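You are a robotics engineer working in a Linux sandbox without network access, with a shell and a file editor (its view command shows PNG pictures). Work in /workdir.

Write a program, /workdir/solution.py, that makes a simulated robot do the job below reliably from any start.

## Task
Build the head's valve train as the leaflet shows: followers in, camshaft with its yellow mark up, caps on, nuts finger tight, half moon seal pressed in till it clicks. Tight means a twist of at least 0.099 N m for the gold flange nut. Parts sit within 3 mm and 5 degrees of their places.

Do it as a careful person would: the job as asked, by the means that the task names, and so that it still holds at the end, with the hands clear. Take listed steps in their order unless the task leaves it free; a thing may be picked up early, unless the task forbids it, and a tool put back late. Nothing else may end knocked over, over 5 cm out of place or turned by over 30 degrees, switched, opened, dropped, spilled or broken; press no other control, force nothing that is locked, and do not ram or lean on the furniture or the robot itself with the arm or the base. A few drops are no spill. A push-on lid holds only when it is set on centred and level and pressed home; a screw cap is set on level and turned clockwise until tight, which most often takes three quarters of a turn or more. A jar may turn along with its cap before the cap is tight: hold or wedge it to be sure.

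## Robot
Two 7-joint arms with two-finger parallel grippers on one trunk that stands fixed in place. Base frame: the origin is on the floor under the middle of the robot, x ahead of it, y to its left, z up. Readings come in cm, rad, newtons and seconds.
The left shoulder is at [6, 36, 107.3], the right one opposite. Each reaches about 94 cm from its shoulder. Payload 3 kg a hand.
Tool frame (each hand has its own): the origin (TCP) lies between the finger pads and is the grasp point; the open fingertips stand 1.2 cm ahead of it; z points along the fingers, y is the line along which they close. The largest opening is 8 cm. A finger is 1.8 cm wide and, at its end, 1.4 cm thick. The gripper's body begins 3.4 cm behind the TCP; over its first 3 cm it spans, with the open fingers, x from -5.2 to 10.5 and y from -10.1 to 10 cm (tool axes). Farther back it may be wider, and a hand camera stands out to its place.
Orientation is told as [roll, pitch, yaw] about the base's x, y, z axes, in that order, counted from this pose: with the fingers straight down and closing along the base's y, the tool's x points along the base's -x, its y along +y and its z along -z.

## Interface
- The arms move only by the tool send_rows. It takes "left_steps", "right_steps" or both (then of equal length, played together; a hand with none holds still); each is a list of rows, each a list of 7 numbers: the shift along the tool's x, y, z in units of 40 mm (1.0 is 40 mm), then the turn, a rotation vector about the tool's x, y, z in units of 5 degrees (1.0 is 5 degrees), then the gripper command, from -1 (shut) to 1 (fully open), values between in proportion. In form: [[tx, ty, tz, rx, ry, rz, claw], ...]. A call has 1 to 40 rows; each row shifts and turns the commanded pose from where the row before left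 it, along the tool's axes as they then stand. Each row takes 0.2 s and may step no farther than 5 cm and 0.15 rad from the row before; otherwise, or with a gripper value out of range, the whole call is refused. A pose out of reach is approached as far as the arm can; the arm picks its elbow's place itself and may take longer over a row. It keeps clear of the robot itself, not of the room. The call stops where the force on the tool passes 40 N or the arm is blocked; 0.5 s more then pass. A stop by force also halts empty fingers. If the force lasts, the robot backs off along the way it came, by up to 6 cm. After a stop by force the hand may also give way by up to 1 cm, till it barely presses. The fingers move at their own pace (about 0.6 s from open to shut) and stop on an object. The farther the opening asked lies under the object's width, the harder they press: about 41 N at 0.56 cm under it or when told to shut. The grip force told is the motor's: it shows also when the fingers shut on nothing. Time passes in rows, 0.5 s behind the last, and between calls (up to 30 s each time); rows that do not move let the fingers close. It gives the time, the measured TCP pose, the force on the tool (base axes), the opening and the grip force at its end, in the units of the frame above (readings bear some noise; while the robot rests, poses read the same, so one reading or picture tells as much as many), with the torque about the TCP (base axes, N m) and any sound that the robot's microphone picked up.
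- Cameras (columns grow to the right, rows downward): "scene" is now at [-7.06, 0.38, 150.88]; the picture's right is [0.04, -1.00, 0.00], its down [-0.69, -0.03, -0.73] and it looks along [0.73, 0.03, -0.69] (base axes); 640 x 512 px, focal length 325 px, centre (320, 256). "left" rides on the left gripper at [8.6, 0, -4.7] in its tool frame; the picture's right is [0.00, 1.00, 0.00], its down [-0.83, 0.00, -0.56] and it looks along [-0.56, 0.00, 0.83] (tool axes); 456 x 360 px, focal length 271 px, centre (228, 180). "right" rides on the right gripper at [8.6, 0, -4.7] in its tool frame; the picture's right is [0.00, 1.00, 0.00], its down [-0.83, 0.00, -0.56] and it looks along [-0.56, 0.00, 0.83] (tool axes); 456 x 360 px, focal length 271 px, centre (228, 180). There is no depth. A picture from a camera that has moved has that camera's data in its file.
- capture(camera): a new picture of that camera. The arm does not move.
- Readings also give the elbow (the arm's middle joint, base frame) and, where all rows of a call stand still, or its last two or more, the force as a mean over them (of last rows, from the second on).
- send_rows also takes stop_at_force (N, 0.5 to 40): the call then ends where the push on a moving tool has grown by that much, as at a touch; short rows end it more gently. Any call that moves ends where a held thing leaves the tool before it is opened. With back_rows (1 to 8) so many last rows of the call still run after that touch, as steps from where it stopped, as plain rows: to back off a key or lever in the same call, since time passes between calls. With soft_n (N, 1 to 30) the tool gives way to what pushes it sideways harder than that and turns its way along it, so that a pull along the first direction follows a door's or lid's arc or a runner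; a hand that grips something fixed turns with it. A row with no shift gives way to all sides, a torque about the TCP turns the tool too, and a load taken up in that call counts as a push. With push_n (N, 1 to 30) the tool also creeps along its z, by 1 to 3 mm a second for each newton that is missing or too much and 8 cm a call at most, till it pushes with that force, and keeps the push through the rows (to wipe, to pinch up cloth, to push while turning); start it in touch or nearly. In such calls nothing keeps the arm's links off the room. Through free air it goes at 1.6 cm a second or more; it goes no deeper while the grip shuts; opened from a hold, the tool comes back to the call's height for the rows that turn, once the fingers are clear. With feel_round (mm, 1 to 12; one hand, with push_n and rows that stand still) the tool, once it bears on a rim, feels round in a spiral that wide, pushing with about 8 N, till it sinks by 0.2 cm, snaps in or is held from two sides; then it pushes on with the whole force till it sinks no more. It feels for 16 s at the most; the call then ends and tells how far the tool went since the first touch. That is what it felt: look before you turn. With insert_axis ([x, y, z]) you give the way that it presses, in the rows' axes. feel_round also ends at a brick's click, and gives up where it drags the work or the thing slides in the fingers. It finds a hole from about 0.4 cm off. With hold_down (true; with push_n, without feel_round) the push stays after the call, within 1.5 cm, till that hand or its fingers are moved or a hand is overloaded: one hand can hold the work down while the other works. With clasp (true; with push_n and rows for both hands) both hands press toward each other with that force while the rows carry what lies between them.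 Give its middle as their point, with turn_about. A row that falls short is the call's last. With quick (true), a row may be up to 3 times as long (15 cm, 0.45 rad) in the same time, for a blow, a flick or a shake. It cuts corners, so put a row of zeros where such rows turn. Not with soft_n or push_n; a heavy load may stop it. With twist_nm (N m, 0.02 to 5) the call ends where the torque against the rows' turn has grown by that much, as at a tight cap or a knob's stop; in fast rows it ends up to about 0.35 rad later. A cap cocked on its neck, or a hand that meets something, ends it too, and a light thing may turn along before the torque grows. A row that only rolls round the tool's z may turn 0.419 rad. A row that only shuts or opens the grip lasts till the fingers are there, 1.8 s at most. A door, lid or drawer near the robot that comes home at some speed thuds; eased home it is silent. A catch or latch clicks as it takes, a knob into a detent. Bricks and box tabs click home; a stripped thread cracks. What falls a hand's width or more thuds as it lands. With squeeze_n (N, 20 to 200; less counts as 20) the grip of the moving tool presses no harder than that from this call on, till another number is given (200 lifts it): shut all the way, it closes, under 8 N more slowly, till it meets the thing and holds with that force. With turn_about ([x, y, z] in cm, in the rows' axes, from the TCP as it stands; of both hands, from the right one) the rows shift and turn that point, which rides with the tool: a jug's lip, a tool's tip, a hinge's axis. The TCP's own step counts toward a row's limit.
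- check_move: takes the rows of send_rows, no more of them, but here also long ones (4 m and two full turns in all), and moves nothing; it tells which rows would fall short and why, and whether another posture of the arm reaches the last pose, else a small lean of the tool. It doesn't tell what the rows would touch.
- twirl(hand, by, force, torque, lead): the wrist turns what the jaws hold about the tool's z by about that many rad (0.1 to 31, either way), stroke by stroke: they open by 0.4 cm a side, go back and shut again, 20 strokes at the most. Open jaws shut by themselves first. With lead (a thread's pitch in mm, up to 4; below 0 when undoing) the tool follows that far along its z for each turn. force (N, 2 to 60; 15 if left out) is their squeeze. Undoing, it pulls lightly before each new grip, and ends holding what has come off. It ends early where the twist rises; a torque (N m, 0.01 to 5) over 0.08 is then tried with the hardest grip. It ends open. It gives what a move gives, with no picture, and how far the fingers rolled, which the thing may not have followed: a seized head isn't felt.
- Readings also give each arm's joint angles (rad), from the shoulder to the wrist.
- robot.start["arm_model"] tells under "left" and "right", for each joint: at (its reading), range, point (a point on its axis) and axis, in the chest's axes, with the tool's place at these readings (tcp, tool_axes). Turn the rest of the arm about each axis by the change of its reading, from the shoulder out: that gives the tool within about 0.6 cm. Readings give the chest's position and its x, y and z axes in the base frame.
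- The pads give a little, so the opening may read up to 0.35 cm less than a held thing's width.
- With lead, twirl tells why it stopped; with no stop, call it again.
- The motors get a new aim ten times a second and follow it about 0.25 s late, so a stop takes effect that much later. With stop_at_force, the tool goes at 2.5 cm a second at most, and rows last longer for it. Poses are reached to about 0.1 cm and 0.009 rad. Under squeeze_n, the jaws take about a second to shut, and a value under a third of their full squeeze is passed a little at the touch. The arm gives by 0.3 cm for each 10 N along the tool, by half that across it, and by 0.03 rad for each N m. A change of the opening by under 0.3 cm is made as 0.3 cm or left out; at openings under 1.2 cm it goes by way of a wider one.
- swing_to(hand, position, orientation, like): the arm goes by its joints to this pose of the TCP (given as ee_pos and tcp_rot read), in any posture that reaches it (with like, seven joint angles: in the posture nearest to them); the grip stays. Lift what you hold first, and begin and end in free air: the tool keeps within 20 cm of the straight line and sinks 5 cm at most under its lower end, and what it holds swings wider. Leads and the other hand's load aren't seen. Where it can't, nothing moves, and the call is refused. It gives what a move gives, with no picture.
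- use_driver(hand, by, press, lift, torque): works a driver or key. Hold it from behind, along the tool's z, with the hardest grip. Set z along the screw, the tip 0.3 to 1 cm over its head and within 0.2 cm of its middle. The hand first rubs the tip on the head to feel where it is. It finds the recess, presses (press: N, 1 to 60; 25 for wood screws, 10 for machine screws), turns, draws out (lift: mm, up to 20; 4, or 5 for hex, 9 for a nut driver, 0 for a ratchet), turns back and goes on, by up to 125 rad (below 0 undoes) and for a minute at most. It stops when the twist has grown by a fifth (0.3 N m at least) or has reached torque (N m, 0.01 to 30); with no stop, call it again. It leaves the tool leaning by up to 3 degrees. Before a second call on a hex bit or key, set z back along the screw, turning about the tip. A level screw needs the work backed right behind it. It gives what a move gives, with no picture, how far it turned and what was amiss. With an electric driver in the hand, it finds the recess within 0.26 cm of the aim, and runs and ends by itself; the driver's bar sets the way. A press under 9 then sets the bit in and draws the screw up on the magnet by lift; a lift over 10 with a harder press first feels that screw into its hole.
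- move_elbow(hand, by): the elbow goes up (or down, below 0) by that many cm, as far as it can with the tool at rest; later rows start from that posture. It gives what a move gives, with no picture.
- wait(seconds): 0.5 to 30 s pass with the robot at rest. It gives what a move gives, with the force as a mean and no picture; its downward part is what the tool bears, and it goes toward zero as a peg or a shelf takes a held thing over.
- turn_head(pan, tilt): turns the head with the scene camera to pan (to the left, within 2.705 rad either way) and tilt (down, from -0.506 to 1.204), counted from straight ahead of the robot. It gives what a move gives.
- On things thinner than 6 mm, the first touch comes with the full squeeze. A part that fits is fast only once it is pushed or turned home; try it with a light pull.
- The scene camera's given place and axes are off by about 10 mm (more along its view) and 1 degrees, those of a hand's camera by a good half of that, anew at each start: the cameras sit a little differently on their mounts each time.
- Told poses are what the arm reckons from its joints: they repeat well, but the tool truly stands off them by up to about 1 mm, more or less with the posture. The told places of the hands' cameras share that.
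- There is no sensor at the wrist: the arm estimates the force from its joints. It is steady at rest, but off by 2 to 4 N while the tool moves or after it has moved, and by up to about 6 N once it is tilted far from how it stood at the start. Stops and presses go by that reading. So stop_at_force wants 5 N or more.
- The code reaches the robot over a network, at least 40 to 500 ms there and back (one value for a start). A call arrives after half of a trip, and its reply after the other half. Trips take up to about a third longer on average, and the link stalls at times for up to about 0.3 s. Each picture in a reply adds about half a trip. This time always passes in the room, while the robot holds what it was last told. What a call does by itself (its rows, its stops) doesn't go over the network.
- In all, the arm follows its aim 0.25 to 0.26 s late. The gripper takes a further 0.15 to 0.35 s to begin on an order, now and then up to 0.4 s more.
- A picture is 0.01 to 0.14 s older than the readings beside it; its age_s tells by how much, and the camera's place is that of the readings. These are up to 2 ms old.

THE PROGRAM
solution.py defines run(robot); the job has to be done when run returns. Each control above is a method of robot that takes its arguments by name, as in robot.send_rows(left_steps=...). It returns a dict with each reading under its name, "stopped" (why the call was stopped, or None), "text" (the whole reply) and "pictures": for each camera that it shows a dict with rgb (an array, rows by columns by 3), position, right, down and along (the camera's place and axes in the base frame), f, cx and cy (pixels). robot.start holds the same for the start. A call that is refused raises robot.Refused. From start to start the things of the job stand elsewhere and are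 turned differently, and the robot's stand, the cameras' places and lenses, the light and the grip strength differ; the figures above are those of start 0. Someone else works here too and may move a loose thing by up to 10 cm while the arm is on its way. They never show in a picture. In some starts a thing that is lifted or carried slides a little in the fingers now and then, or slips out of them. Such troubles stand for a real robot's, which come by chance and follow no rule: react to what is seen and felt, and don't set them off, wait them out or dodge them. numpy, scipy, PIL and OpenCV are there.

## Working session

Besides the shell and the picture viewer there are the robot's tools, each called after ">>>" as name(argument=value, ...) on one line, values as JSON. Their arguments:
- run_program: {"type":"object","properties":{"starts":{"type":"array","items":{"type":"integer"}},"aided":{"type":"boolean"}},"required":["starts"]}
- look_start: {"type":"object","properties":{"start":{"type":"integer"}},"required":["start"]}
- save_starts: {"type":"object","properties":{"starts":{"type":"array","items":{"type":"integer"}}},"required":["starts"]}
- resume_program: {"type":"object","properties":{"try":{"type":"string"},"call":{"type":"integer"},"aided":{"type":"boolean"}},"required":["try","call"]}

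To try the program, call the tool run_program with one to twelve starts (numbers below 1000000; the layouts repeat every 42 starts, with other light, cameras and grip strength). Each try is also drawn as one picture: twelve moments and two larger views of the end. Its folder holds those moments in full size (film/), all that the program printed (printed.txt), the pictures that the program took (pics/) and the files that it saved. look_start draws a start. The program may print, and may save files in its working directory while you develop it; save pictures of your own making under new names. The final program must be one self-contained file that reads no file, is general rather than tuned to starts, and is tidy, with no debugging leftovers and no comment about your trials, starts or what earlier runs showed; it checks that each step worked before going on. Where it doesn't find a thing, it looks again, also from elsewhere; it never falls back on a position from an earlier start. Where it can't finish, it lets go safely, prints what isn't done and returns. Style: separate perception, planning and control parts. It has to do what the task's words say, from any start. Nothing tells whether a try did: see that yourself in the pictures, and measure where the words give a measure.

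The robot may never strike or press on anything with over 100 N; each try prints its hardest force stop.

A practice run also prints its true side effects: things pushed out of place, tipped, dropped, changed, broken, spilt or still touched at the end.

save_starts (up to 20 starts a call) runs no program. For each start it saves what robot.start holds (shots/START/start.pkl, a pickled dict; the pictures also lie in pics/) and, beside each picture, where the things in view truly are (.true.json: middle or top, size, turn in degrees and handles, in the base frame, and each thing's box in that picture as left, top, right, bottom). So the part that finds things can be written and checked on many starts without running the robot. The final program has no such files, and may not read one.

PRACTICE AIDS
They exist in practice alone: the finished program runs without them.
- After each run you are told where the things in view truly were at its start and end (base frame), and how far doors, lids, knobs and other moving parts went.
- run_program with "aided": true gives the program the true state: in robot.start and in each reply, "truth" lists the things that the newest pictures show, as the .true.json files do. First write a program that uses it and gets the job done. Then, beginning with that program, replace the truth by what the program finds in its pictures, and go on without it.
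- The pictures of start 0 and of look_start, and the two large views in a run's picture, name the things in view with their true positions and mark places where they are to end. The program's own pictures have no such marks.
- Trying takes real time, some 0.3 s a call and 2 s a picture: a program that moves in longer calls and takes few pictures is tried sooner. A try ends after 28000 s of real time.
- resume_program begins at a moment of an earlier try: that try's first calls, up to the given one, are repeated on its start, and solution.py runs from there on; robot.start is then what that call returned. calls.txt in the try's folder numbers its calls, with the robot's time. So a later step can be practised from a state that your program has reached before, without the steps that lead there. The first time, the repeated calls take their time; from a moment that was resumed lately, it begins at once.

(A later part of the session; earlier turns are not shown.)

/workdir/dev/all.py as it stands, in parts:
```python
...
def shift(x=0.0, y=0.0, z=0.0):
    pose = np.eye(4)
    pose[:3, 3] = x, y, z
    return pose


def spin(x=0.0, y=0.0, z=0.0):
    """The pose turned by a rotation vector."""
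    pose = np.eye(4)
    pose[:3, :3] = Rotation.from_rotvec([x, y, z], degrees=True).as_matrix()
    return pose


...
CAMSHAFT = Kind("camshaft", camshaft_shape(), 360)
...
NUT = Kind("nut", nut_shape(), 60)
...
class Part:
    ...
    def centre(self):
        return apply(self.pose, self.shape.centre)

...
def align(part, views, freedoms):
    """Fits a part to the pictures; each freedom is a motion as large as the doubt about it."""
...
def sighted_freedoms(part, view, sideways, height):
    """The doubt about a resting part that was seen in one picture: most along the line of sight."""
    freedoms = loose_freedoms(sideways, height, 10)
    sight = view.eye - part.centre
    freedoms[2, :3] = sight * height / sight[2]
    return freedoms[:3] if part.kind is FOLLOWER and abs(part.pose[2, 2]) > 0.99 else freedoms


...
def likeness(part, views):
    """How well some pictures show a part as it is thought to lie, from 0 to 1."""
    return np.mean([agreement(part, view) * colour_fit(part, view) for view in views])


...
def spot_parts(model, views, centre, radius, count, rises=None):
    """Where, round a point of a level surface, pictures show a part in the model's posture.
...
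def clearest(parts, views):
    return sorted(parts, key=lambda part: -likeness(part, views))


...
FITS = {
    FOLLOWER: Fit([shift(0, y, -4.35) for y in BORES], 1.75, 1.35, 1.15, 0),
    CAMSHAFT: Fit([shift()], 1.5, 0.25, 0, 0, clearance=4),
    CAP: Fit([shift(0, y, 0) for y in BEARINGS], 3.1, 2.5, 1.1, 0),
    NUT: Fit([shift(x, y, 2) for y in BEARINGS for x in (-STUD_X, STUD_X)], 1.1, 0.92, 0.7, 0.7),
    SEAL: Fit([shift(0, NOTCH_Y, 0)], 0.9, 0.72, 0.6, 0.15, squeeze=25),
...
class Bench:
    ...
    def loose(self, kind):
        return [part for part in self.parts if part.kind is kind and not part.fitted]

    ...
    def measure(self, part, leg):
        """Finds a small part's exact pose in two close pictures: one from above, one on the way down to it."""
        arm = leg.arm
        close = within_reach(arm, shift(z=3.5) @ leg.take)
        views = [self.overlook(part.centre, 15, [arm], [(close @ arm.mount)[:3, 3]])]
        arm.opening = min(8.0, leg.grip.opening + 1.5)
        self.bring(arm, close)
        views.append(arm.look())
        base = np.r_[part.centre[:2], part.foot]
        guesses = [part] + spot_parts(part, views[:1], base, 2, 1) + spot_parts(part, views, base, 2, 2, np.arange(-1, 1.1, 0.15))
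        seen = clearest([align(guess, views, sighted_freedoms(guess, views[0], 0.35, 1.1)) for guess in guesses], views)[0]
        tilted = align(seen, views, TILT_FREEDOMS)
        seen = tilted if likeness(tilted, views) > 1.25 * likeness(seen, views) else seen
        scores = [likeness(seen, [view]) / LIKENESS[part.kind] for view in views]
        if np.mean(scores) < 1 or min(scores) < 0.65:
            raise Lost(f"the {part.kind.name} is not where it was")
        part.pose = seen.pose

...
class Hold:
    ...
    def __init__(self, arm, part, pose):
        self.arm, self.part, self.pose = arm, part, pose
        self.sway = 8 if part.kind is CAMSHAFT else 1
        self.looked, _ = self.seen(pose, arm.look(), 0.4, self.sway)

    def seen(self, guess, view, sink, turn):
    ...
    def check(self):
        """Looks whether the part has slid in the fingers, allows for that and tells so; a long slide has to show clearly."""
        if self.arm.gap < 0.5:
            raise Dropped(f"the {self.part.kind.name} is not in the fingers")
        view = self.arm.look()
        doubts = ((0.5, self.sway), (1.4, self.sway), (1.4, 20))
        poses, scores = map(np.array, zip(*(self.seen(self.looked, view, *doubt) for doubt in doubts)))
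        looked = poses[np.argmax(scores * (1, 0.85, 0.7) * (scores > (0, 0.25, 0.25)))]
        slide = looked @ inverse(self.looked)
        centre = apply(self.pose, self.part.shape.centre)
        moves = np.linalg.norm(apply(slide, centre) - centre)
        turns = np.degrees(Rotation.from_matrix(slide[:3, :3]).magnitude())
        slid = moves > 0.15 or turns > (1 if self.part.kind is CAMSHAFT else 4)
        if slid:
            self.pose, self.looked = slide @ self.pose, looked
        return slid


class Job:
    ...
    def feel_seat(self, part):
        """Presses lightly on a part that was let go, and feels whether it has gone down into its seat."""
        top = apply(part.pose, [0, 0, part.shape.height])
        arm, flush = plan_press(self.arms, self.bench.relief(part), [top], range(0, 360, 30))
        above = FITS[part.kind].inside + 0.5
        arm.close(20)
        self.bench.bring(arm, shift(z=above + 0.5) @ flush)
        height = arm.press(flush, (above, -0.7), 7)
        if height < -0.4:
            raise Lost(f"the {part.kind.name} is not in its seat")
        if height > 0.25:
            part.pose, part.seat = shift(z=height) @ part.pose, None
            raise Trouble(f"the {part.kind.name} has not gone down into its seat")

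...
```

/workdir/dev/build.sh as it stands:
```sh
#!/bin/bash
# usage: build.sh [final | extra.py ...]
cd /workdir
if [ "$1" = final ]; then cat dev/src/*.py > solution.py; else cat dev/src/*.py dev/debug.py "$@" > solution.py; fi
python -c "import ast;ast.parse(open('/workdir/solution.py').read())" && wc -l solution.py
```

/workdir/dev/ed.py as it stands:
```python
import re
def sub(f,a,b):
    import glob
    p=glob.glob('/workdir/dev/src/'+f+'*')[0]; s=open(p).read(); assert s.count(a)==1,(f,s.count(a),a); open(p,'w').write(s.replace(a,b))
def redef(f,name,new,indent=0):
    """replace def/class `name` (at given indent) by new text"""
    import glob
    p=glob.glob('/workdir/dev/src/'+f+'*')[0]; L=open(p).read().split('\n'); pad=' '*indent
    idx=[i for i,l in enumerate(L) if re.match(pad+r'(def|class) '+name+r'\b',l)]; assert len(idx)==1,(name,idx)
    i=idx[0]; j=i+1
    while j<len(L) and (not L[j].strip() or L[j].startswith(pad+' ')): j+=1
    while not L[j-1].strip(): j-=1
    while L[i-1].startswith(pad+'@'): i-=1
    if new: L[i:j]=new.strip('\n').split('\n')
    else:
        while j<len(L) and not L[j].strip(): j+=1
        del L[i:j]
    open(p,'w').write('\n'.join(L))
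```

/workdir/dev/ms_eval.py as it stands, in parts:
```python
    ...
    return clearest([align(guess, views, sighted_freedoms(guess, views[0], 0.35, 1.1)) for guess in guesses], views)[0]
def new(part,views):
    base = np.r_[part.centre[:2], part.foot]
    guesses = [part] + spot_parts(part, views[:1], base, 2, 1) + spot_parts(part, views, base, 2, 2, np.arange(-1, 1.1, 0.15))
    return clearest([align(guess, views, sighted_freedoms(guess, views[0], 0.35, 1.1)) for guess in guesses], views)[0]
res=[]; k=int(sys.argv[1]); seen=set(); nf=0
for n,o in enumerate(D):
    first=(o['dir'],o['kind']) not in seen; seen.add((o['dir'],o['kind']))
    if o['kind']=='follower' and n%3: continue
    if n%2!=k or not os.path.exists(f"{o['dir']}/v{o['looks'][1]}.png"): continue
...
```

```bash
cd /workdir; cat > /tmp/e.py <<'E'
exec(open('dev/ed.py').read())
sub('g_','''        self.sway = 8 if part.kind is CAMSHAFT else 1
''','''        self.sway = 8 if part.kind is CAMSHAFT else 1
        self.swing = 20 if part.kind is CAMSHAFT or not part.upright else 3
''')
sub('g_','(1.4, self.sway), (1.4, 20))','(1.4, self.sway), (1.4, self.swing))')
sub('g_','above = FITS[part.kind].inside + 0.5','above = FITS[part.kind].meets + 1.4')
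E
python - < /tmp/e.py
python - <<'E'
s=open('/workdir/dev/ms_eval.py').read()
a=s.index('def new'); b=s.index('res=[]')
s=s[:a]+'''def new(part,views):
    base = np.r_[part.centre[:2], part.foot]
    guesses = [part] + spot_parts(part, views[:1], base, 2, 1) + spot_parts(part, views, base, 2, 2, np.arange(-1, 1.1, 0.15))
    return max((align(guess, views, sighted_freedoms(guess, views[0], 0.35, 1.1)) for guess in guesses), key=lambda each: likeness(each, views) / (1 + 0.12 * np.linalg.norm(each.centre - part.centre)))
'''+s[b:].replace("if o['kind']=='follower' and n%3: continue","if o['kind'] in ('follower','cap') and n%5: continue")
open('/workdir/dev/ms_eval.py','w').write(s)
E
(OMP_NUM_THREADS=1 python dev/ms_eval.py 0 &  OMP_NUM_THREADS=1 python dev/ms_eval.py 1; wait); python dev/ms_show.py | grep -v "tilt None"
```

```text
follower old 106 ok 106 xy [0.061 0.115 0.171] z [0.017 0.099 0.23 ] yaw [0. 0. 0.] cpu 0.1
follower new 106 ok 106 xy [0.06  0.114 0.171] z [0.018 0.102 0.23 ] yaw [0. 0. 0.] cpu 0.2
cap old 34 ok 32 xy [0.06  0.113 0.148] z [0.058 0.181 0.34 ] yaw [0.252 0.483 0.619] cpu 0.4
cap new 34 ok 32 xy [0.062 0.113 0.149] z [0.069 0.183 0.335] yaw [0.243 0.483 0.627] cpu 1.7
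nut old 281 ok 278 xy [0.071 0.133 0.207] z [0.004 0.107 0.233] yaw [ 1.689  5.043 14.766] cpu 0.1
nut new 281 ok 279 xy [0.07  0.134 0.196] z [0.001 0.107 0.228] yaw [1.375 3.851 6.067] cpu 0.3
   030_start7 [43, 44] tilt 0 [1.   0.33 0.9  0.96 1.43] [1.   0.12 0.13 2.97 1.87]
   036_start26 [54, 55] tilt 0 [ 0.    0.29  0.88 -1.97  1.05] [ 1.    0.07  0.1  -0.82  1.95]
   036_start31 [49, 50] tilt 0 [  1.     0.15   0.08 -15.78   1.71] [ 1.    0.14  0.09 -0.97  1.96]
   039_start100 [103, 104] tilt 0 [0.   0.28 0.6  0.84 1.06] [0.   0.28 0.6  0.84 1.06]
   039_start100 [114, 115] tilt 0 [1.   0.06 0.12 9.14 1.92] [1.   0.06 0.12 0.5  1.98]
   039_start101 [84, 85] tilt 0 [ 1.    0.06  0.07 14.65  1.71] [1.   0.09 0.06 3.02 1.94]
   039_start99 [89, 90] tilt 0 [ 1.    0.1   0.12 10.01  1.79] [ 1.    0.1   0.12 10.01  1.79]
   034_start65 [74, 75] tilt 0 [ 1.    0.04  0.09 15.17  1.74] [ 1.    0.03  0.1  -3.08  1.94]
   034_start70 [105, 106] tilt 0 [ 0.    0.25  0.52 -2.2   1.08] [0.   0.24 0.48 1.04 1.11]
   039_start99 [77, 78] tilt 0 [ 1.    0.06  0.1  13.58  1.74] [1.   0.06 0.1  5.04 1.94]
   043_start110 [227, 228] tilt 0 [ 1.    0.06  0.14 24.05  1.66] [ 1.    0.04  0.11 -4.03  1.94]
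seal old 119 ok 116 xy [  0.068   1.664 140.007] z [-0.909  0.119 99.   ] yaw [ 0.347  0.924 85.023] cpu 0.4
seal new 119 ok 115 xy [  0.062   0.242 140.007] z [ 0.022  0.122 99.   ] yaw [ 0.364  0.888 84.762] cpu 1.2
   033_start47 [128, 129] tilt 0 [ 1.   18.1   1.41 58.73  1.28] [ 1.   18.1   1.41 58.41  1.28]
   033_start62 [124, 125] tilt 22 [1.   0.43 0.45 5.33 1.49] [1.   0.45 0.48 5.41 1.5 ]
   034_start56 [142, 143] tilt 0 [ 1.    0.25  0.12 -0.34  2.34] [ 1.    0.25  0.12 -0.32  2.34]
   035_start30 [136, 137] tilt 0 [  1.    12.56   0.9  -89.66   1.29] [  1.    12.56   0.9  -89.54   1.3 ]
   043_start105 [110, 111] tilt 0 [ 1.    2.37 -0.91 32.84  1.04] [ 0.    0.04  0.29 -0.78  1.18]
   035_start30 [179, 180] tilt 0 [ 1.   12.53  0.87 89.75  1.24] [ 1.   12.24  1.5  89.05  1.27]
   036_start22 [92, 93] tilt 0 [ 1.    1.05 -0.52  0.61  1.66] [1.   0.06 0.14 0.52 1.51]
   036_start8 [167, 168] tilt 0 [1.   0.08 0.42 0.14 1.62] [1.   0.08 0.42 0.14 1.62]
   043_start105 [103, 104] tilt 0 [ 1.    2.28 -0.91 32.59  1.3 ] [ 0.    0.07  0.34 -0.77  1.18]
   043_start105 [117, 118] tilt 0 [ 1.    2.3  -0.96 32.75  1.13] [ 1.    0.04  0.29 -0.62  1.27]
```

```bash
cd /workdir; cat > /tmp/e.py <<'E'
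exec(open('dev/ed.py').read())
sub('g_','''        seen = clearest([align(guess, views, sighted_freedoms(guess, views[0], 0.35, 1.1)) for guess in guesses], views)[0]
''','''        seen = max((align(guess, views, sighted_freedoms(guess, views[0], 0.35, 1.1)) for guess in guesses),
                   key=lambda each: likeness(each, views) / (1 + 0.12 * np.linalg.norm(each.centre - part.centre)))
''')
E
python - < /tmp/e.py
cat > dev/x_tmp.py <<'E'
def _first(self):
    nut = min(self.bench.loose(NUT), key=lambda p: np.linalg.norm(p.centre[:2] - [-16, -23]))
    nut.pose = shift(2.4, 9.6, 2.7) @ spin(z=-60); nut.seat = FITS[NUT].seats[3]
E
python dev/resume.py 043_start110 14 1 dev/x_tmp.py; sed -n '903,908p' runs/043_start110/calls.txt | cut -c1-150
```

```text
2430 solution.py
snapshot at call 890 nut
903 2756.4 s send_rows
904 2758.6 s send_rows
905 2760.1 s send_rows
906 2761.9 s send_rows
907 2765.6 s send_rows
908 2766.9 s send_rows
```

>>> resume_program(try="043_start110", call=906, aided=true)

```text
start 110: the program ran to its end; ended at 2988 s after 54 calls; force stops 0; side effects: none; picture: runs/044_start110/film.png
truly, at the start (base frame, cm): cam follower middle [66.3, 26.3, 74.3], turned -91.0 degrees; cam follower middle [66.2, 20.1, 74.3], turned -91.0 degrees; cam follower middle [72.3, 26.2, 74.3], turned -91.0 degrees; cam follower middle [72.2, 20.0, 74.3], turned -91.0 degrees; cam follower middle [78.3, 26.0, 74.3], turned -91.0 degrees; cam follower middle [78.2, 19.8, 74.3], turned -91.0 degrees; new camshaft middle [65.5, 0.0, 76.2], turned -89.0 degrees; cam cap middle [72.8, -24.0, 73.8], turned 0.0 degrees; cam cap middle [77.4, -24.0, 73.8], turned 0.0 degrees; cam cap middle [82.0, -24.0, 73.8], turned 0.0 degrees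; gold flange nut middle [63.6, -19.5, 73.3], turned -90.0 degrees; gold flange nut middle [63.6, -24.0, 73.3], turned -90.0 degrees; gold flange nut middle [63.6, -28.5, 73.3], turned -90.0 degrees; gold flange nut middle [68.2, -19.5, 73.3], turned -90.0 degrees; gold flange nut middle [68.2, -24.0, 73.3], turned -90.0 degrees; gold flange nut middle [68.2, -28.5, 73.3], turned -90.0 degrees
truly, at the end (base frame, cm): cam follower middle [79.5, -7.9, 81.0], turned -138.0 degrees; cam follower middle [79.5, -13.3, 81.0], turned -28.0 degrees; cam follower middle [79.5, -3.7, 81.0], turned -108.0 degrees; cam follower middle [79.5, 1.7, 81.0], turned -103.0 degrees; cam follower middle [79.5, 5.9, 81.0], turned 120.0 degrees; cam follower middle [79.5, 11.3, 81.0], turned -92.0 degrees; new camshaft middle [79.5, -2.3, 84.0], turned -90.0 degrees; cam cap middle [79.5, -0.9, 85.1], turned -90.0 degrees; cam cap middle [79.5, 8.6, 85.1], turned -90.0 degrees; cam cap middle [79.5, -10.6, 85.1], turned -90.0 degrees; half moon seal middle [88.5, -24.0, 73.7], turned -90.0 degrees; black boot middle [62.3, -49.5, 74.6], turned -90.0 degrees
[2775] the fingers did not get the nut by its flats
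[2988] not done: 2 x nut
[2988] not done: 1 x seal
```

```bash
cd /workdir; dev/build.sh
```

```text
2409 solution.py
```

>>> run_program(starts=[105,115,116,117,118,119,120,121,122,123,124,125], aided=true)

```text
start 105: the program ran to its end; ended at 2441 s after 780 calls; force stops 1, the hardest at 43 N; side effects: none; picture: runs/045_start105/film.png
truly, at the start (base frame, cm): cam follower middle [62.8, 26.4, 74.3], turned -89.0 degrees; cam follower middle [63.0, 20.2, 74.3], turned -89.0 degrees; cam follower middle [68.8, 26.5, 74.3], turned -89.0 degrees; cam follower middle [69.0, 20.4, 74.3], turned -89.0 degrees; cam follower middle [74.8, 26.7, 74.3], turned -89.0 degrees; cam follower middle [75.0, 20.5, 74.3], turned -89.0 degrees; new camshaft middle [63.6, -1.4, 76.2], turned -82.0 degrees; cam cap middle [74.1, -26.3, 73.8], turned 2.0 degrees; cam cap middle [78.7, -26.1, 73.8], turned 2.0 degrees; cam cap middle [83.3, -26.0, 73.8], turned 2.0 degrees; gold flange nut middle [64.8, -22.1, 73.3], turned -88.0 degrees; gold flange nut middle [64.9, -26.6, 73.3], turned -88.0 degrees; gold flange nut middle [65.1, -31.1, 73.3], turned -88.0 degrees; gold flange nut middle [69.4, -22.0, 73.3], turned -88.0 degrees; gold flange nut middle [69.5, -26.5, 73.3], turned -88.0 degrees; gold flange nut middle [69.7, -30.9, 73.3], turned -88.0 degrees
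truly, at the end (base frame, cm): cam follower middle [79.5, -3.7, 81.0], turned -57.0 degrees; cam follower middle [79.5, -13.3, 81.0], turned -52.0 degrees; cam follower middle [79.5, 5.9, 81.0], turned -101.0 degrees; cam follower middle [79.5, -7.9, 81.0], turned 148.0 degrees; cam follower middle [79.5, 11.3, 81.0], turned 134.0 degrees; cam follower middle [79.5, 1.7, 81.0], turned -128.0 degrees; new camshaft middle [79.5, -2.3, 84.0], turned -90.0 degrees; cam cap middle [79.5, -1.0, 85.1], turned -90.0 degrees; cam cap middle [79.5, 8.6, 85.1], turned -90.0 degrees; cam cap middle [79.5, -10.6, 85.1], turned -90.0 degrees; half moon seal middle [79.5, 14.2, 83.2], turned 90.0 degrees; black boot middle [62.3, -49.5, 74.6], turned -90.0 degrees
[2273] no way to bring the seal to its place

start 115: the program ran to its end; ended at 4326 s after 1278 calls; force stops 0; side effects: none; picture: runs/045_start115/film.png
truly, at the start (base frame, cm): cam follower middle [65.1, 27.5, 74.3], turned -99.0 degrees; cam follower middle [64.1, 21.4, 74.3], turned -99.0 degrees; cam follower middle [71.1, 26.5, 74.3], turned -99.0 degrees; cam follower middle [70.1, 20.4, 74.3], turned -99.0 degrees; cam follower middle [77.0, 25.6, 74.3], turned -99.0 degrees; cam follower middle [76.0, 19.5, 74.3], turned -99.0 degrees; new camshaft middle [62.5, -2.4, 76.2], turned -93.0 degrees; cam cap middle [72.3, -28.3, 73.8], turned 1.0 degrees; cam cap middle [76.9, -28.2, 73.8], turned 1.0 degrees; cam cap middle [81.5, -28.1, 73.8], turned 1.0 degrees; gold flange nut middle [63.0, -24.1, 73.3], turned -89.0 degrees; gold flange nut middle [63.1, -28.6, 73.3], turned -89.0 degrees; gold flange nut middle [63.2, -33.1, 73.3], turned -89.0 degrees; gold flange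 nut middle [67.6, -24.0, 73.3], turned -89.0 degrees; gold flange nut middle [67.7, -28.5, 73.3], turned -89.0 degrees; gold flange nut middle [67.8, -33.0, 73.3], turned -89.0 degrees
truly, at the end (base frame, cm): cam follower middle [79.5, -3.7, 81.0], turned -54.0 degrees; cam follower middle [79.5, -13.3, 81.0], turned -63.0 degrees; cam follower middle [79.5, 1.7, 81.0], turned 109.0 degrees; cam follower middle [79.5, -7.9, 81.0], turned -102.0 degrees; cam follower middle [79.5, 5.9, 81.0], turned -130.0 degrees; cam follower middle [79.5, 11.3, 81.0], turned -122.0 degrees; new camshaft middle [79.5, -2.3, 84.0], turned -90.0 degrees; cam cap middle [79.5, -1.0, 85.1], turned -90.0 degrees; cam cap middle [79.5, -10.5, 85.1], turned -90.0 degrees; cam cap middle [79.5, 8.5, 85.1], turned -90.0 degrees; half moon seal middle [69.6, -7.4, 72.8], turned -31.0 degrees; black boot middle [62.3, -49.5, 74.6], turned -90.0 degrees
[430] the part left the fingers
[610] the part left the fingers
[1670] the nut is not where it was
[2465] the part left the fingers
[2590] no way to bring the seal to its place
[2646] no way to bring the seal to its place
[2690] no way to bring the seal to its place
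[2735] no way to bring the seal to its place
[2778] no way to bring the seal to its place
[2822] no way to bring the seal to its place
[3394] something is in the way at the seal
[3445] the seal is not where it was
[3518] the fingers did not get the seal properly
[3582] the fingers did not get the seal properly
[3632] no way to bring the seal to its place
[3678] no way to bring the seal to its place
[3735] something is in the way at the seal
[3797] the fingers did not get the seal properly
[3859] the fingers did not get the seal properly
[3926] something is in the way at the seal
[3989] something is in the way at the seal
[4042] the fingers did not get the seal properly
[4093] no way to bring the seal to its place
[4157] the fingers did not get the seal properly
[4214] no way to bring the seal to its place
[4275] something is in the way at the seal
[4294] stopped: gave up on a seal
[4326] not done: 1 x seal

start 116: the program ran to its end; ended at 2116 s after 731 calls; force stops 0; side effects: none; picture: runs/045_start116/film.png
truly, at the start (base frame, cm): cam follower middle [62.7, 27.3, 74.3], turned -94.0 degrees; cam follower middle [62.3, 21.1, 74.3], turned -94.0 degrees; cam follower middle [68.7, 26.9, 74.3], turned -94.0 degrees; cam follower middle [68.3, 20.7, 74.3], turned -94.0 degrees; cam follower middle [74.7, 26.5, 74.3], turned -94.0 degrees; cam follower middle [74.3, 20.4, 74.3], turned -94.0 degrees; new camshaft middle [61.9, 0.0, 76.2], turned -87.0 degrees; cam cap middle [72.4, -28.2, 73.8], turned 0.0 degrees; cam cap middle [77.0, -28.3, 73.8], turned 0.0 degrees; cam cap middle [81.6, -28.3, 73.8], turned 0.0 degrees; gold flange nut middle [63.2, -23.7, 73.3], turned -90.0 degrees; gold flange nut middle [63.2, -28.2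, 73.3], turned -90.0 degrees; gold flange nut middle [63.2, -32.7, 73.3], turned -90.0 degrees; gold flange nut middle [67.8, -23.7, 73.3], turned -90.0 degrees; gold flange nut middle [67.8, -28.2, 73.3], turned -90.0 degrees; gold flange nut middle [67.8, -32.7, 73.3], turned -90.0 degrees
truly, at the end (base frame, cm): cam follower middle [79.5, 11.3, 81.0], turned 129.0 degrees; new camshaft middle [79.5, -2.3, 84.0], turned -90.0 degrees; cam cap middle [79.5, -1.0, 85.1], turned -90.0 degrees; cam cap middle [79.5, -10.6, 85.1], turned -89.0 degrees; cam cap middle [79.5, 8.6, 85.1], turned -90.0 degrees; half moon seal middle [79.5, 14.2, 83.2], turned -89.0 degrees; black boot middle [62.3, -49.5, 74.6], turned -90.0 degrees

start 117: the program ran to its end; ended at 2248 s after 732 calls; force stops 1, the hardest at 40 N; side effects: none; picture: runs/045_start117/film.png
truly, at the start (base frame, cm): cam follower middle [64.4, 25.0, 74.3], turned -81.0 degrees; cam follower middle [65.4, 18.8, 74.3], turned -81.0 degrees; cam follower middle [70.4, 25.9, 74.3], turned -81.0 degrees; cam follower middle [71.3, 19.8, 74.3], turned -81.0 degrees; cam follower middle [76.3, 26.8, 74.3], turned -81.0 degrees; cam follower middle [77.3, 20.7, 74.3], turned -81.0 degrees; new camshaft middle [63.1, -1.2, 76.2], turned -91.0 degrees; cam cap middle [72.0, -27.8, 73.8], turned 1.0 degrees; cam cap middle [76.6, -27.7, 73.8], turned 1.0 degrees; cam cap middle [81.2, -27.6, 73.8], turned 1.0 degrees; gold flange nut middle [62.7, -23.5, 73.3], turned -89.0 degrees; gold flange nut middle [62.8, -28.0, 73.3], turned -89.0 degrees; gold flange nut middle [62.9, -32.5, 73.3], turned -89.0 degrees; gold flange nut middle [67.3, -23.4, 73.3], turned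 -89.0 degrees; gold flange nut middle [67.4, -27.9, 73.3], turned -89.0 degrees; gold flange nut middle [67.5, -32.4, 73.3], turned -89.0 degrees
truly, at the end (base frame, cm): cam follower middle [79.5, -13.3, 81.0], turned -9.0 degrees; cam follower middle [79.5, -3.7, 81.0], turned 4.0 degrees; cam follower middle [79.5, 11.3, 81.0], turned -90.0 degrees; cam follower middle [79.5, 5.9, 81.0], turned 122.0 degrees; cam follower middle [79.5, 1.7, 81.0], turned -109.0 degrees; new camshaft middle [79.5, -2.3, 84.0], turned -90.0 degrees; cam cap middle [79.5, -1.0, 85.1], turned -89.0 degrees; cam cap middle [79.5, -10.6, 85.1], turned -89.0 degrees; cam cap middle [79.5, 8.6, 85.1], turned -89.0 degrees; gold flange nut middle [77.1, 8.6, 86.6], turned 24.0 degrees; gold flange nut middle [81.9, 8.6, 86.6], turned 150.0 degrees; half moon seal middle [79.5, 14.2, 83.2], turned 90.0 degrees; black boot middle [62.3, -49.5, 74.6], turned -90.0 degrees

start 118: the program ran to its end; ended at 2391 s after 755 calls; force stops 1, the hardest at 41 N; side effects: none; picture: runs/045_start118/film.png
truly, at the start (base frame, cm): cam follower middle [61.6, 27.4, 74.3], turned -88.0 degrees; cam follower middle [61.8, 21.2, 74.3], turned -88.0 degrees; cam follower middle [67.6, 27.6, 74.3], turned -88.0 degrees; cam follower middle [67.8, 21.4, 74.3], turned -88.0 degrees; cam follower middle [73.6, 27.8, 74.3], turned -88.0 degrees; cam follower middle [73.8, 21.6, 74.3], turned -88.0 degrees; new camshaft middle [63.1, -0.9, 76.2], turned -84.0 degrees; cam cap middle [70.7, -27.5, 73.8], turned 1.0 degrees; cam cap middle [75.3, -27.5, 73.8], turned 1.0 degrees; cam cap middle [79.9, -27.4, 73.8], turned 1.0 degrees; gold flange nut middle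 [61.4, -23.1, 73.3], turned -89.0 degrees; gold flange nut middle [61.5, -27.6, 73.3], turned -89.0 degrees; gold flange nut middle [61.5, -32.1, 73.3], turned -89.0 degrees; gold flange nut middle [66.0, -23.1, 73.3], turned -89.0 degrees; gold flange nut middle [66.1, -27.6, 73.3], turned -89.0 degrees; gold flange nut middle [66.1, -32.1, 73.3], turned -89.0 degrees
truly, at the end (base frame, cm): cam follower middle [79.5, 11.3, 81.0], turned 134.0 degrees; new camshaft middle [79.5, -2.4, 84.0], turned -90.0 degrees; cam cap middle [79.5, -1.0, 85.1], turned -91.0 degrees; cam cap middle [79.5, 8.6, 85.1], turned -90.0 degrees; cam cap middle [79.5, -10.5, 85.1], turned -90.0 degrees; gold flange nut middle [77.1, 8.6, 86.6], turned 25.0 degrees; gold flange nut middle [81.9, 8.6, 86.6], turned 15.0 degrees; half moon seal middle [79.5, 14.2, 83.2], turned -91.0 degrees; black boot middle [62.3, -49.5, 74.6], turned -90.0 degrees
[2098] the part left the fingers

start 119: the program ran to its end; ended at 2179 s after 741 calls; force stops 1, the hardest at 44 N; side effects: none; picture: runs/045_start119/film.png
truly, at the start (base frame, cm): cam follower middle [60.9, 25.6, 74.3], turned -91.0 degrees; cam follower middle [60.8, 19.4, 74.3], turned -91.0 degrees; cam follower middle [66.9, 25.5, 74.3], turned -91.0 degrees; cam follower middle [66.8, 19.3, 74.3], turned -91.0 degrees; cam follower middle [72.9, 25.4, 74.3], turned -91.0 degrees; cam follower middle [72.8, 19.2, 74.3], turned -91.0 degrees; new camshaft middle [64.3, -1.5, 76.2], turned -92.0 degrees; cam cap middle [72.1, -27.6, 73.8], turned 1.0 degrees; cam cap middle [76.7, -27.5, 73.8], turned 1.0 degrees; cam cap middle [81.3, -27.4, 73.8], turned 1.0 degrees; gold flange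 nut middle [62.8, -23.3, 73.3], turned -89.0 degrees; gold flange nut middle [62.9, -27.8, 73.3], turned -89.0 degrees; gold flange nut middle [63.0, -32.3, 73.3], turned -89.0 degrees; gold flange nut middle [67.4, -23.2, 73.3], turned -89.0 degrees; gold flange nut middle [67.5, -27.7, 73.3], turned -89.0 degrees; gold flange nut middle [67.6, -32.2, 73.3], turned -89.0 degrees
truly, at the end (base frame, cm): cam follower middle [79.5, -3.7, 81.0], turned -92.0 degrees; cam follower middle [79.5, -13.3, 81.0], turned -88.0 degrees; cam follower middle [79.5, 1.7, 81.0], turned -89.0 degrees; cam follower middle [79.5, -7.9, 81.0], turned -162.0 degrees; cam follower middle [79.5, 5.9, 81.0], turned -120.0 degrees; cam follower middle [79.5, 11.3, 81.0], turned -149.0 degrees; new camshaft middle [79.5, -2.3, 84.0], turned -90.0 degrees; cam cap middle [79.5, -1.0, 85.1], turned -90.0 degrees; cam cap middle [79.5, -10.6, 85.1], turned -90.0 degrees; cam cap middle [79.5, 8.6, 85.1], turned -90.0 degrees; half moon seal middle [79.5, 14.2, 83.2], turned -90.0 degrees; black boot middle [62.3, -49.5, 74.6], turned -90.0 degrees

start 120: the program ran to its end; ended at 2121 s after 744 calls; force stops 0; side effects: none; picture: runs/045_start120/film.png
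truly, at the start (base frame, cm): cam follower middle [64.7, 25.5, 74.3], turned -94.0 degrees; cam follower middle [64.2, 19.3, 74.3], turned -94.0 degrees; cam follower middle [70.7, 25.1, 74.3], turned -94.0 degrees; cam follower middle [70.2, 18.9, 74.3], turned -94.0 degrees; cam follower middle [76.7, 24.6, 74.3], turned -94.0 degrees; cam follower middle [76.2, 18.4, 74.3], turned -94.0 degrees; new camshaft middle [63.0, -1.7, 76.2], turned -88.0 degrees; cam cap middle [71.8, -27.3, 73.8], turned -1.0 degrees; cam cap middle [76.4, -27.4, 73.8], turned -1.0 degrees; cam cap middle [81.0, -27.5, 73.8], turned -1.0 degrees; gold flange nut middle [62.7, -22.6, 73.3], turned -91.0 degrees; gold flange nut middle [62.6, -27.1, 73.3], turned -91.0 degrees; gold flange nut middle [62.5, -31.6, 73.3], turned -91.0 degrees; gold flange nut middle [67.3, -22.7, 73.3], turned -91.0 degrees; gold flange nut middle [67.2, -27.2, 73.3], turned -91.0 degrees; gold flange nut middle [67.1, -31.7, 73.3], turned -91.0 degrees
truly, at the end (base frame, cm): cam follower middle [79.5, 11.3, 81.0], turned -101.0 degrees; new camshaft middle [79.5, -2.3, 84.0], turned -90.0 degrees; cam cap middle [79.5, -1.0, 85.1], turned -89.0 degrees; cam cap middle [79.5, -10.6, 85.1], turned -90.0 degrees; cam cap middle [79.5, 8.5, 85.1], turned -90.0 degrees; gold flange nut middle [77.1, 8.6, 86.6], turned 27.0 degrees; gold flange nut middle [81.9, 8.6, 86.6], turned 17.0 degrees; half moon seal middle [79.5, 14.2, 83.2], turned 91.0 degrees; black boot middle [62.3, -49.5, 74.6], turned -90.0 degrees

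start 121: the program ran to its end; ended at 2625 s after 779 calls; force stops 0; side effects: none; picture: runs/045_start121/film.png
truly, at the start (base frame, cm): cam follower middle [64.4, 27.6, 74.3], turned -93.0 degrees; cam follower middle [64.1, 21.4, 74.3], turned -93.0 degrees; cam follower middle [70.4, 27.3, 74.3], turned -93.0 degrees; cam follower middle [70.1, 21.1, 74.3], turned -93.0 degrees; cam follower middle [76.4, 27.0, 74.3], turned -93.0 degrees; cam follower middle [76.1, 20.8, 74.3], turned -93.0 degrees; new camshaft middle [62.4, 0.1, 76.2], turned -90.0 degrees; cam cap middle [70.0, -26.6, 73.8], turned -1.0 degrees; cam cap middle [74.6, -26.7, 73.8], turned -1.0 degrees; cam cap middle [79.2, -26.8, 73.8], turned -1.0 degrees; gold flange nut middle [60.9, -21.9, 73.3], turned -91.0 degrees; gold flange nut middle [60.8, -26.4, 73.3], turned -91.0 degrees; gold flange nut middle [60.7, -30.9, 73.3], turned -91.0 degrees; gold flange nut middle [65.5, -22.0, 73.3], turned -91.0 degrees; gold flange nut middle [65.4, -26.5, 73.3], turned -91.0 degrees; gold flange nut middle [65.3, -31.0, 73.3], turned -91.0 degrees
truly, at the end (base frame, cm): cam follower middle [79.5, 5.9, 81.0], turned -100.0 degrees; cam follower middle [79.5, 11.3, 81.0], turned 123.0 degrees; new camshaft middle [79.5, -2.3, 84.0], turned -90.0 degrees; cam cap middle [79.5, -1.0, 85.1], turned -89.0 degrees; cam cap middle [79.5, -10.6, 85.1], turned -90.0 degrees; cam cap middle [79.5, 8.6, 85.1], turned -90.0 degrees; gold flange nut middle [77.1, 8.6, 86.6], turned 28.0 degrees; gold flange nut middle [81.9, 8.6, 86.6], turned -100.0 degrees; half moon seal middle [79.5, 14.2, 83.2], turned 88.0 degrees; black boot middle [62.3, -49.5, 74.6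], turned -90.0 degrees
[1006] the fingers did not get the nut properly

start 122: the program ran to its end; ended at 3891 s after 1290 calls; force stops 0; side effects: none; picture: runs/045_start122/film.png
truly, at the start (base frame, cm): cam follower middle [62.5, 24.9, 74.3], turned -90.0 degrees; cam follower middle [62.5, 18.7, 74.3], turned -90.0 degrees; cam follower middle [68.5, 24.9, 74.3], turned -90.0 degrees; cam follower middle [68.5, 18.7, 74.3], turned -90.0 degrees; cam follower middle [74.5, 24.9, 74.3], turned -90.0 degrees; cam follower middle [74.5, 18.7, 74.3], turned -90.0 degrees; new camshaft middle [65.1, -1.3, 76.2], turned -91.0 degrees; cam cap middle [71.9, -26.1, 73.8], turned -5.0 degrees; cam cap middle [76.5, -26.5, 73.8], turned -5.0 degrees; cam cap middle [81.1, -26.9, 73.8], turned -5.0 degrees; gold flange nut middle [63.1, -20.8, 73.3], turned -95.0 degrees; gold flange nut middle [62.7, -25.3, 73.3], turned -95.0 degrees; gold flange nut middle [62.3, -29.8, 73.3], turned -95.0 degrees; gold flange nut middle [67.7, -21.2, 73.3], turned -95.0 degrees; gold flange nut middle [67.3, -25.7, 73.3], turned -95.0 degrees; gold flange nut middle [66.9, -30.2, 73.3], turned -95.0 degrees
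truly, at the end (base frame, cm): cam follower middle [79.5, -13.3, 81.0], turned -101.0 degrees; cam follower middle [79.5, -3.7, 81.0], turned -104.0 degrees; cam follower middle [79.5, 1.7, 81.0], turned -88.0 degrees; cam follower middle [79.5, 5.9, 81.0], turned -119.0 degrees; new camshaft middle [79.5, -2.3, 84.0], turned -90.0 degrees; cam cap middle [79.5, -1.0, 85.1], turned -91.0 degrees; cam cap middle [79.5, -10.6, 85.1], turned -90.0 degrees; cam cap middle [79.5, 8.6, 85.1], turned -90.0 degrees; half moon seal middle [87.5, -27.5, 73.7], turned -95.0 degrees; black boot middle [62.3, -49.5, 74.6], turned -90.0 degrees
[788] the cap is not where it was
[1857] the part left the fingers
[3882] stopped: no nut is to be seen
[3891] not done: 1 x nut
[3891] not done: 1 x seal

start 123: the program ran to its end; ended at 2231 s after 738 calls; force stops 0; side effects: none; picture: runs/045_start123/film.png
truly, at the start (base frame, cm): cam follower middle [60.8, 26.3, 74.3], turned -87.0 degrees; cam follower middle [61.1, 20.1, 74.3], turned -87.0 degrees; cam follower middle [66.8, 26.6, 74.3], turned -87.0 degrees; cam follower middle [67.1, 20.4, 74.3], turned -87.0 degrees; cam follower middle [72.8, 26.9, 74.3], turned -87.0 degrees; cam follower middle [73.1, 20.8, 74.3], turned -87.0 degrees; new camshaft middle [64.5, -1.6, 76.2], turned -90.0 degrees; cam cap middle [69.8, -26.4, 73.8], turned -1.0 degrees; cam cap middle [74.4, -26.5, 73.8], turned -1.0 degrees; cam cap middle [79.0, -26.6, 73.8], turned -1.0 degrees; gold flange nut middle [60.7, -21.7, 73.3], turned -91.0 degrees; gold flange nut middle [60.6, -26.2, 73.3], turned -91.0 degrees; gold flange nut middle [60.5, -30.7, 73.3], turned -91.0 degrees; gold flange nut middle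 [65.3, -21.8, 73.3], turned -91.0 degrees; gold flange nut middle [65.2, -26.3, 73.3], turned -91.0 degrees; gold flange nut middle [65.1, -30.8, 73.3], turned -91.0 degrees
truly, at the end (base frame, cm): cam follower middle [79.5, -3.7, 81.0], turned -105.0 degrees; cam follower middle [79.5, -13.3, 81.0], turned -82.0 degrees; cam follower middle [79.5, 11.3, 81.0], turned -79.0 degrees; cam follower middle [79.5, 5.9, 81.0], turned -105.0 degrees; cam follower middle [79.5, 1.7, 81.0], turned -114.0 degrees; new camshaft middle [79.5, -2.3, 84.0], turned -90.0 degrees; cam cap middle [79.5, -1.0, 85.1], turned -90.0 degrees; cam cap middle [79.5, -10.6, 85.1], turned -90.0 degrees; cam cap middle [79.5, 8.6, 85.1], turned -90.0 degrees; half moon seal middle [79.5, 14.2, 83.2], turned 90.0 degrees; black boot middle [62.3, -49.5, 74.6], turned -90.0 degrees

start 124: the program ran to its end; ended at 1996 s after 715 calls; force stops 1, the hardest at 42 N; side effects: none; picture: runs/045_start124/film.png
truly, at the start (base frame, cm): cam follower middle [66.3, 16.4, 74.3], turned -93.0 degrees; cam follower middle [66.0, 10.2, 74.3], turned -93.0 degrees; cam follower middle [72.3, 16.1, 74.3], turned -93.0 degrees; cam follower middle [72.0, 9.9, 74.3], turned -93.0 degrees; cam follower middle [78.3, 15.8, 74.3], turned -93.0 degrees; cam follower middle [78.0, 9.6, 74.3], turned -93.0 degrees; new camshaft middle [62.9, -11.0, 76.2], turned -84.0 degrees; cam cap middle [71.7, -36.8, 73.8], turned -3.0 degrees; cam cap middle [76.2, -37.0, 73.8], turned -3.0 degrees; cam cap middle [80.8, -37.3, 73.8], turned -3.0 degrees; gold flange nut middle [62.7, -31.8, 73.3], turned -93.0 degrees; gold flange nut middle [62.5, -36.3, 73.3], turned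 -93.0 degrees; gold flange nut middle [62.2, -40.8, 73.3], turned -93.0 degrees; gold flange nut middle [67.3, -32.0, 73.3], turned -93.0 degrees; gold flange nut middle [67.1, -36.5, 73.3], turned -93.0 degrees; gold flange nut middle [66.8, -41.0, 73.3], turned -93.0 degrees
truly, at the end (base frame, cm): cam follower middle [79.5, -17.9, 81.0], turned 154.0 degrees; cam follower middle [79.5, -23.3, 81.0], turned -97.0 degrees; cam follower middle [79.5, -8.3, 81.0], turned -82.0 degrees; cam follower middle [79.5, -13.7, 81.0], turned 15.0 degrees; cam follower middle [79.5, -4.1, 81.0], turned -4.0 degrees; cam follower middle [79.5, 1.3, 81.0], turned -120.0 degrees; new camshaft middle [79.5, -12.3, 84.0], turned -90.0 degrees; cam cap middle [79.5, -11.0, 85.1], turned -89.0 degrees; cam cap middle [79.5, -1.4, 85.1], turned -89.0 degrees; cam cap middle [79.5, -20.5, 85.1], turned -90.0 degrees; gold flange nut middle [81.9, -1.4, 86.6], turned 16.0 degrees; gold flange nut middle [77.1, -1.4, 86.6], turned -154.0 degrees; half moon seal middle [79.5, 4.2, 83.2], turned 90.0 degrees; black boot middle [62.3, -59.5, 74.6], turned -90.0 degrees; black boot middle [62.3, -55.7, 74.6], turned -90.0 degrees; black boot middle [62.3, -51.9, 74.6], turned -90.0 degrees

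start 125: the program ran to its end; ended at 2207 s after 804 calls; force stops 0; side effects: none; picture: runs/045_start125/film.png
truly, at the start (base frame, cm): cam follower middle [68.6, 15.3, 74.3], turned -82.0 degrees; cam follower middle [69.4, 9.1, 74.3], turned -82.0 degrees; cam follower middle [74.5, 16.1, 74.3], turned -82.0 degrees; cam follower middle [75.4, 10.0, 74.3], turned -82.0 degrees; cam follower middle [80.5, 16.9, 74.3], turned -82.0 degrees; cam follower middle [81.3, 10.8, 74.3], turned -82.0 degrees; new camshaft middle [62.7, -12.1, 76.2], turned -92.0 degrees; cam cap middle [69.7, -36.7, 73.8], turned -3.0 degrees; cam cap middle [74.3, -36.9, 73.8], turned -3.0 degrees; cam cap middle [78.9, -37.1, 73.8], turned -3.0 degrees; gold flange nut middle [60.8, -31.7, 73.3], turned -93.0 degrees; gold flange nut middle [60.5, -36.2, 73.3], turned -93.0 degrees; gold flange nut middle [60.3, -40.7, 73.3], turned -93.0 degrees; gold flange nut middle [65.4, -31.9, 73.3], turned -93.0 degrees; gold flange nut middle [65.1, -36.4, 73.3], turned -93.0 degrees; gold flange nut middle [64.9, -40.9, 73.3], turned -93.0 degrees
truly, at the end (base frame, cm): cam follower middle [79.5, -4.1, 81.0], turned -132.0 degrees; cam follower middle [79.5, 1.3, 81.0], turned -107.0 degrees; new camshaft middle [79.5, -12.4, 84.0], turned -90.0 degrees; cam cap middle [79.5, -11.0, 85.1], turned -90.0 degrees; cam cap middle [79.5, -1.4, 85.1], turned -90.0 degrees; cam cap middle [79.5, -20.6, 85.1], turned -89.0 degrees; gold flange nut middle [81.9, -1.4, 86.6], turned 17.0 degrees; gold flange nut middle [77.1, -1.4, 86.6], turned -154.0 degrees; half moon seal middle [79.5, 4.2, 83.2], turned 90.0 degrees; black boot middle [62.3, -59.5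, 74.6], turned -90.0 degrees; black boot middle [62.3, -55.7, 74.6], turned -90.0 degrees; black boot middle [62.3, -51.9, 74.6], turned -90.0 degrees; blue ignition lead middle [77.6, -58.4, 73.8]; red boot middle [62.3, -48.1, 74.6], turned -90.0 degrees
[796] the camshaft does not go in
[1921] the part left the fingers
```

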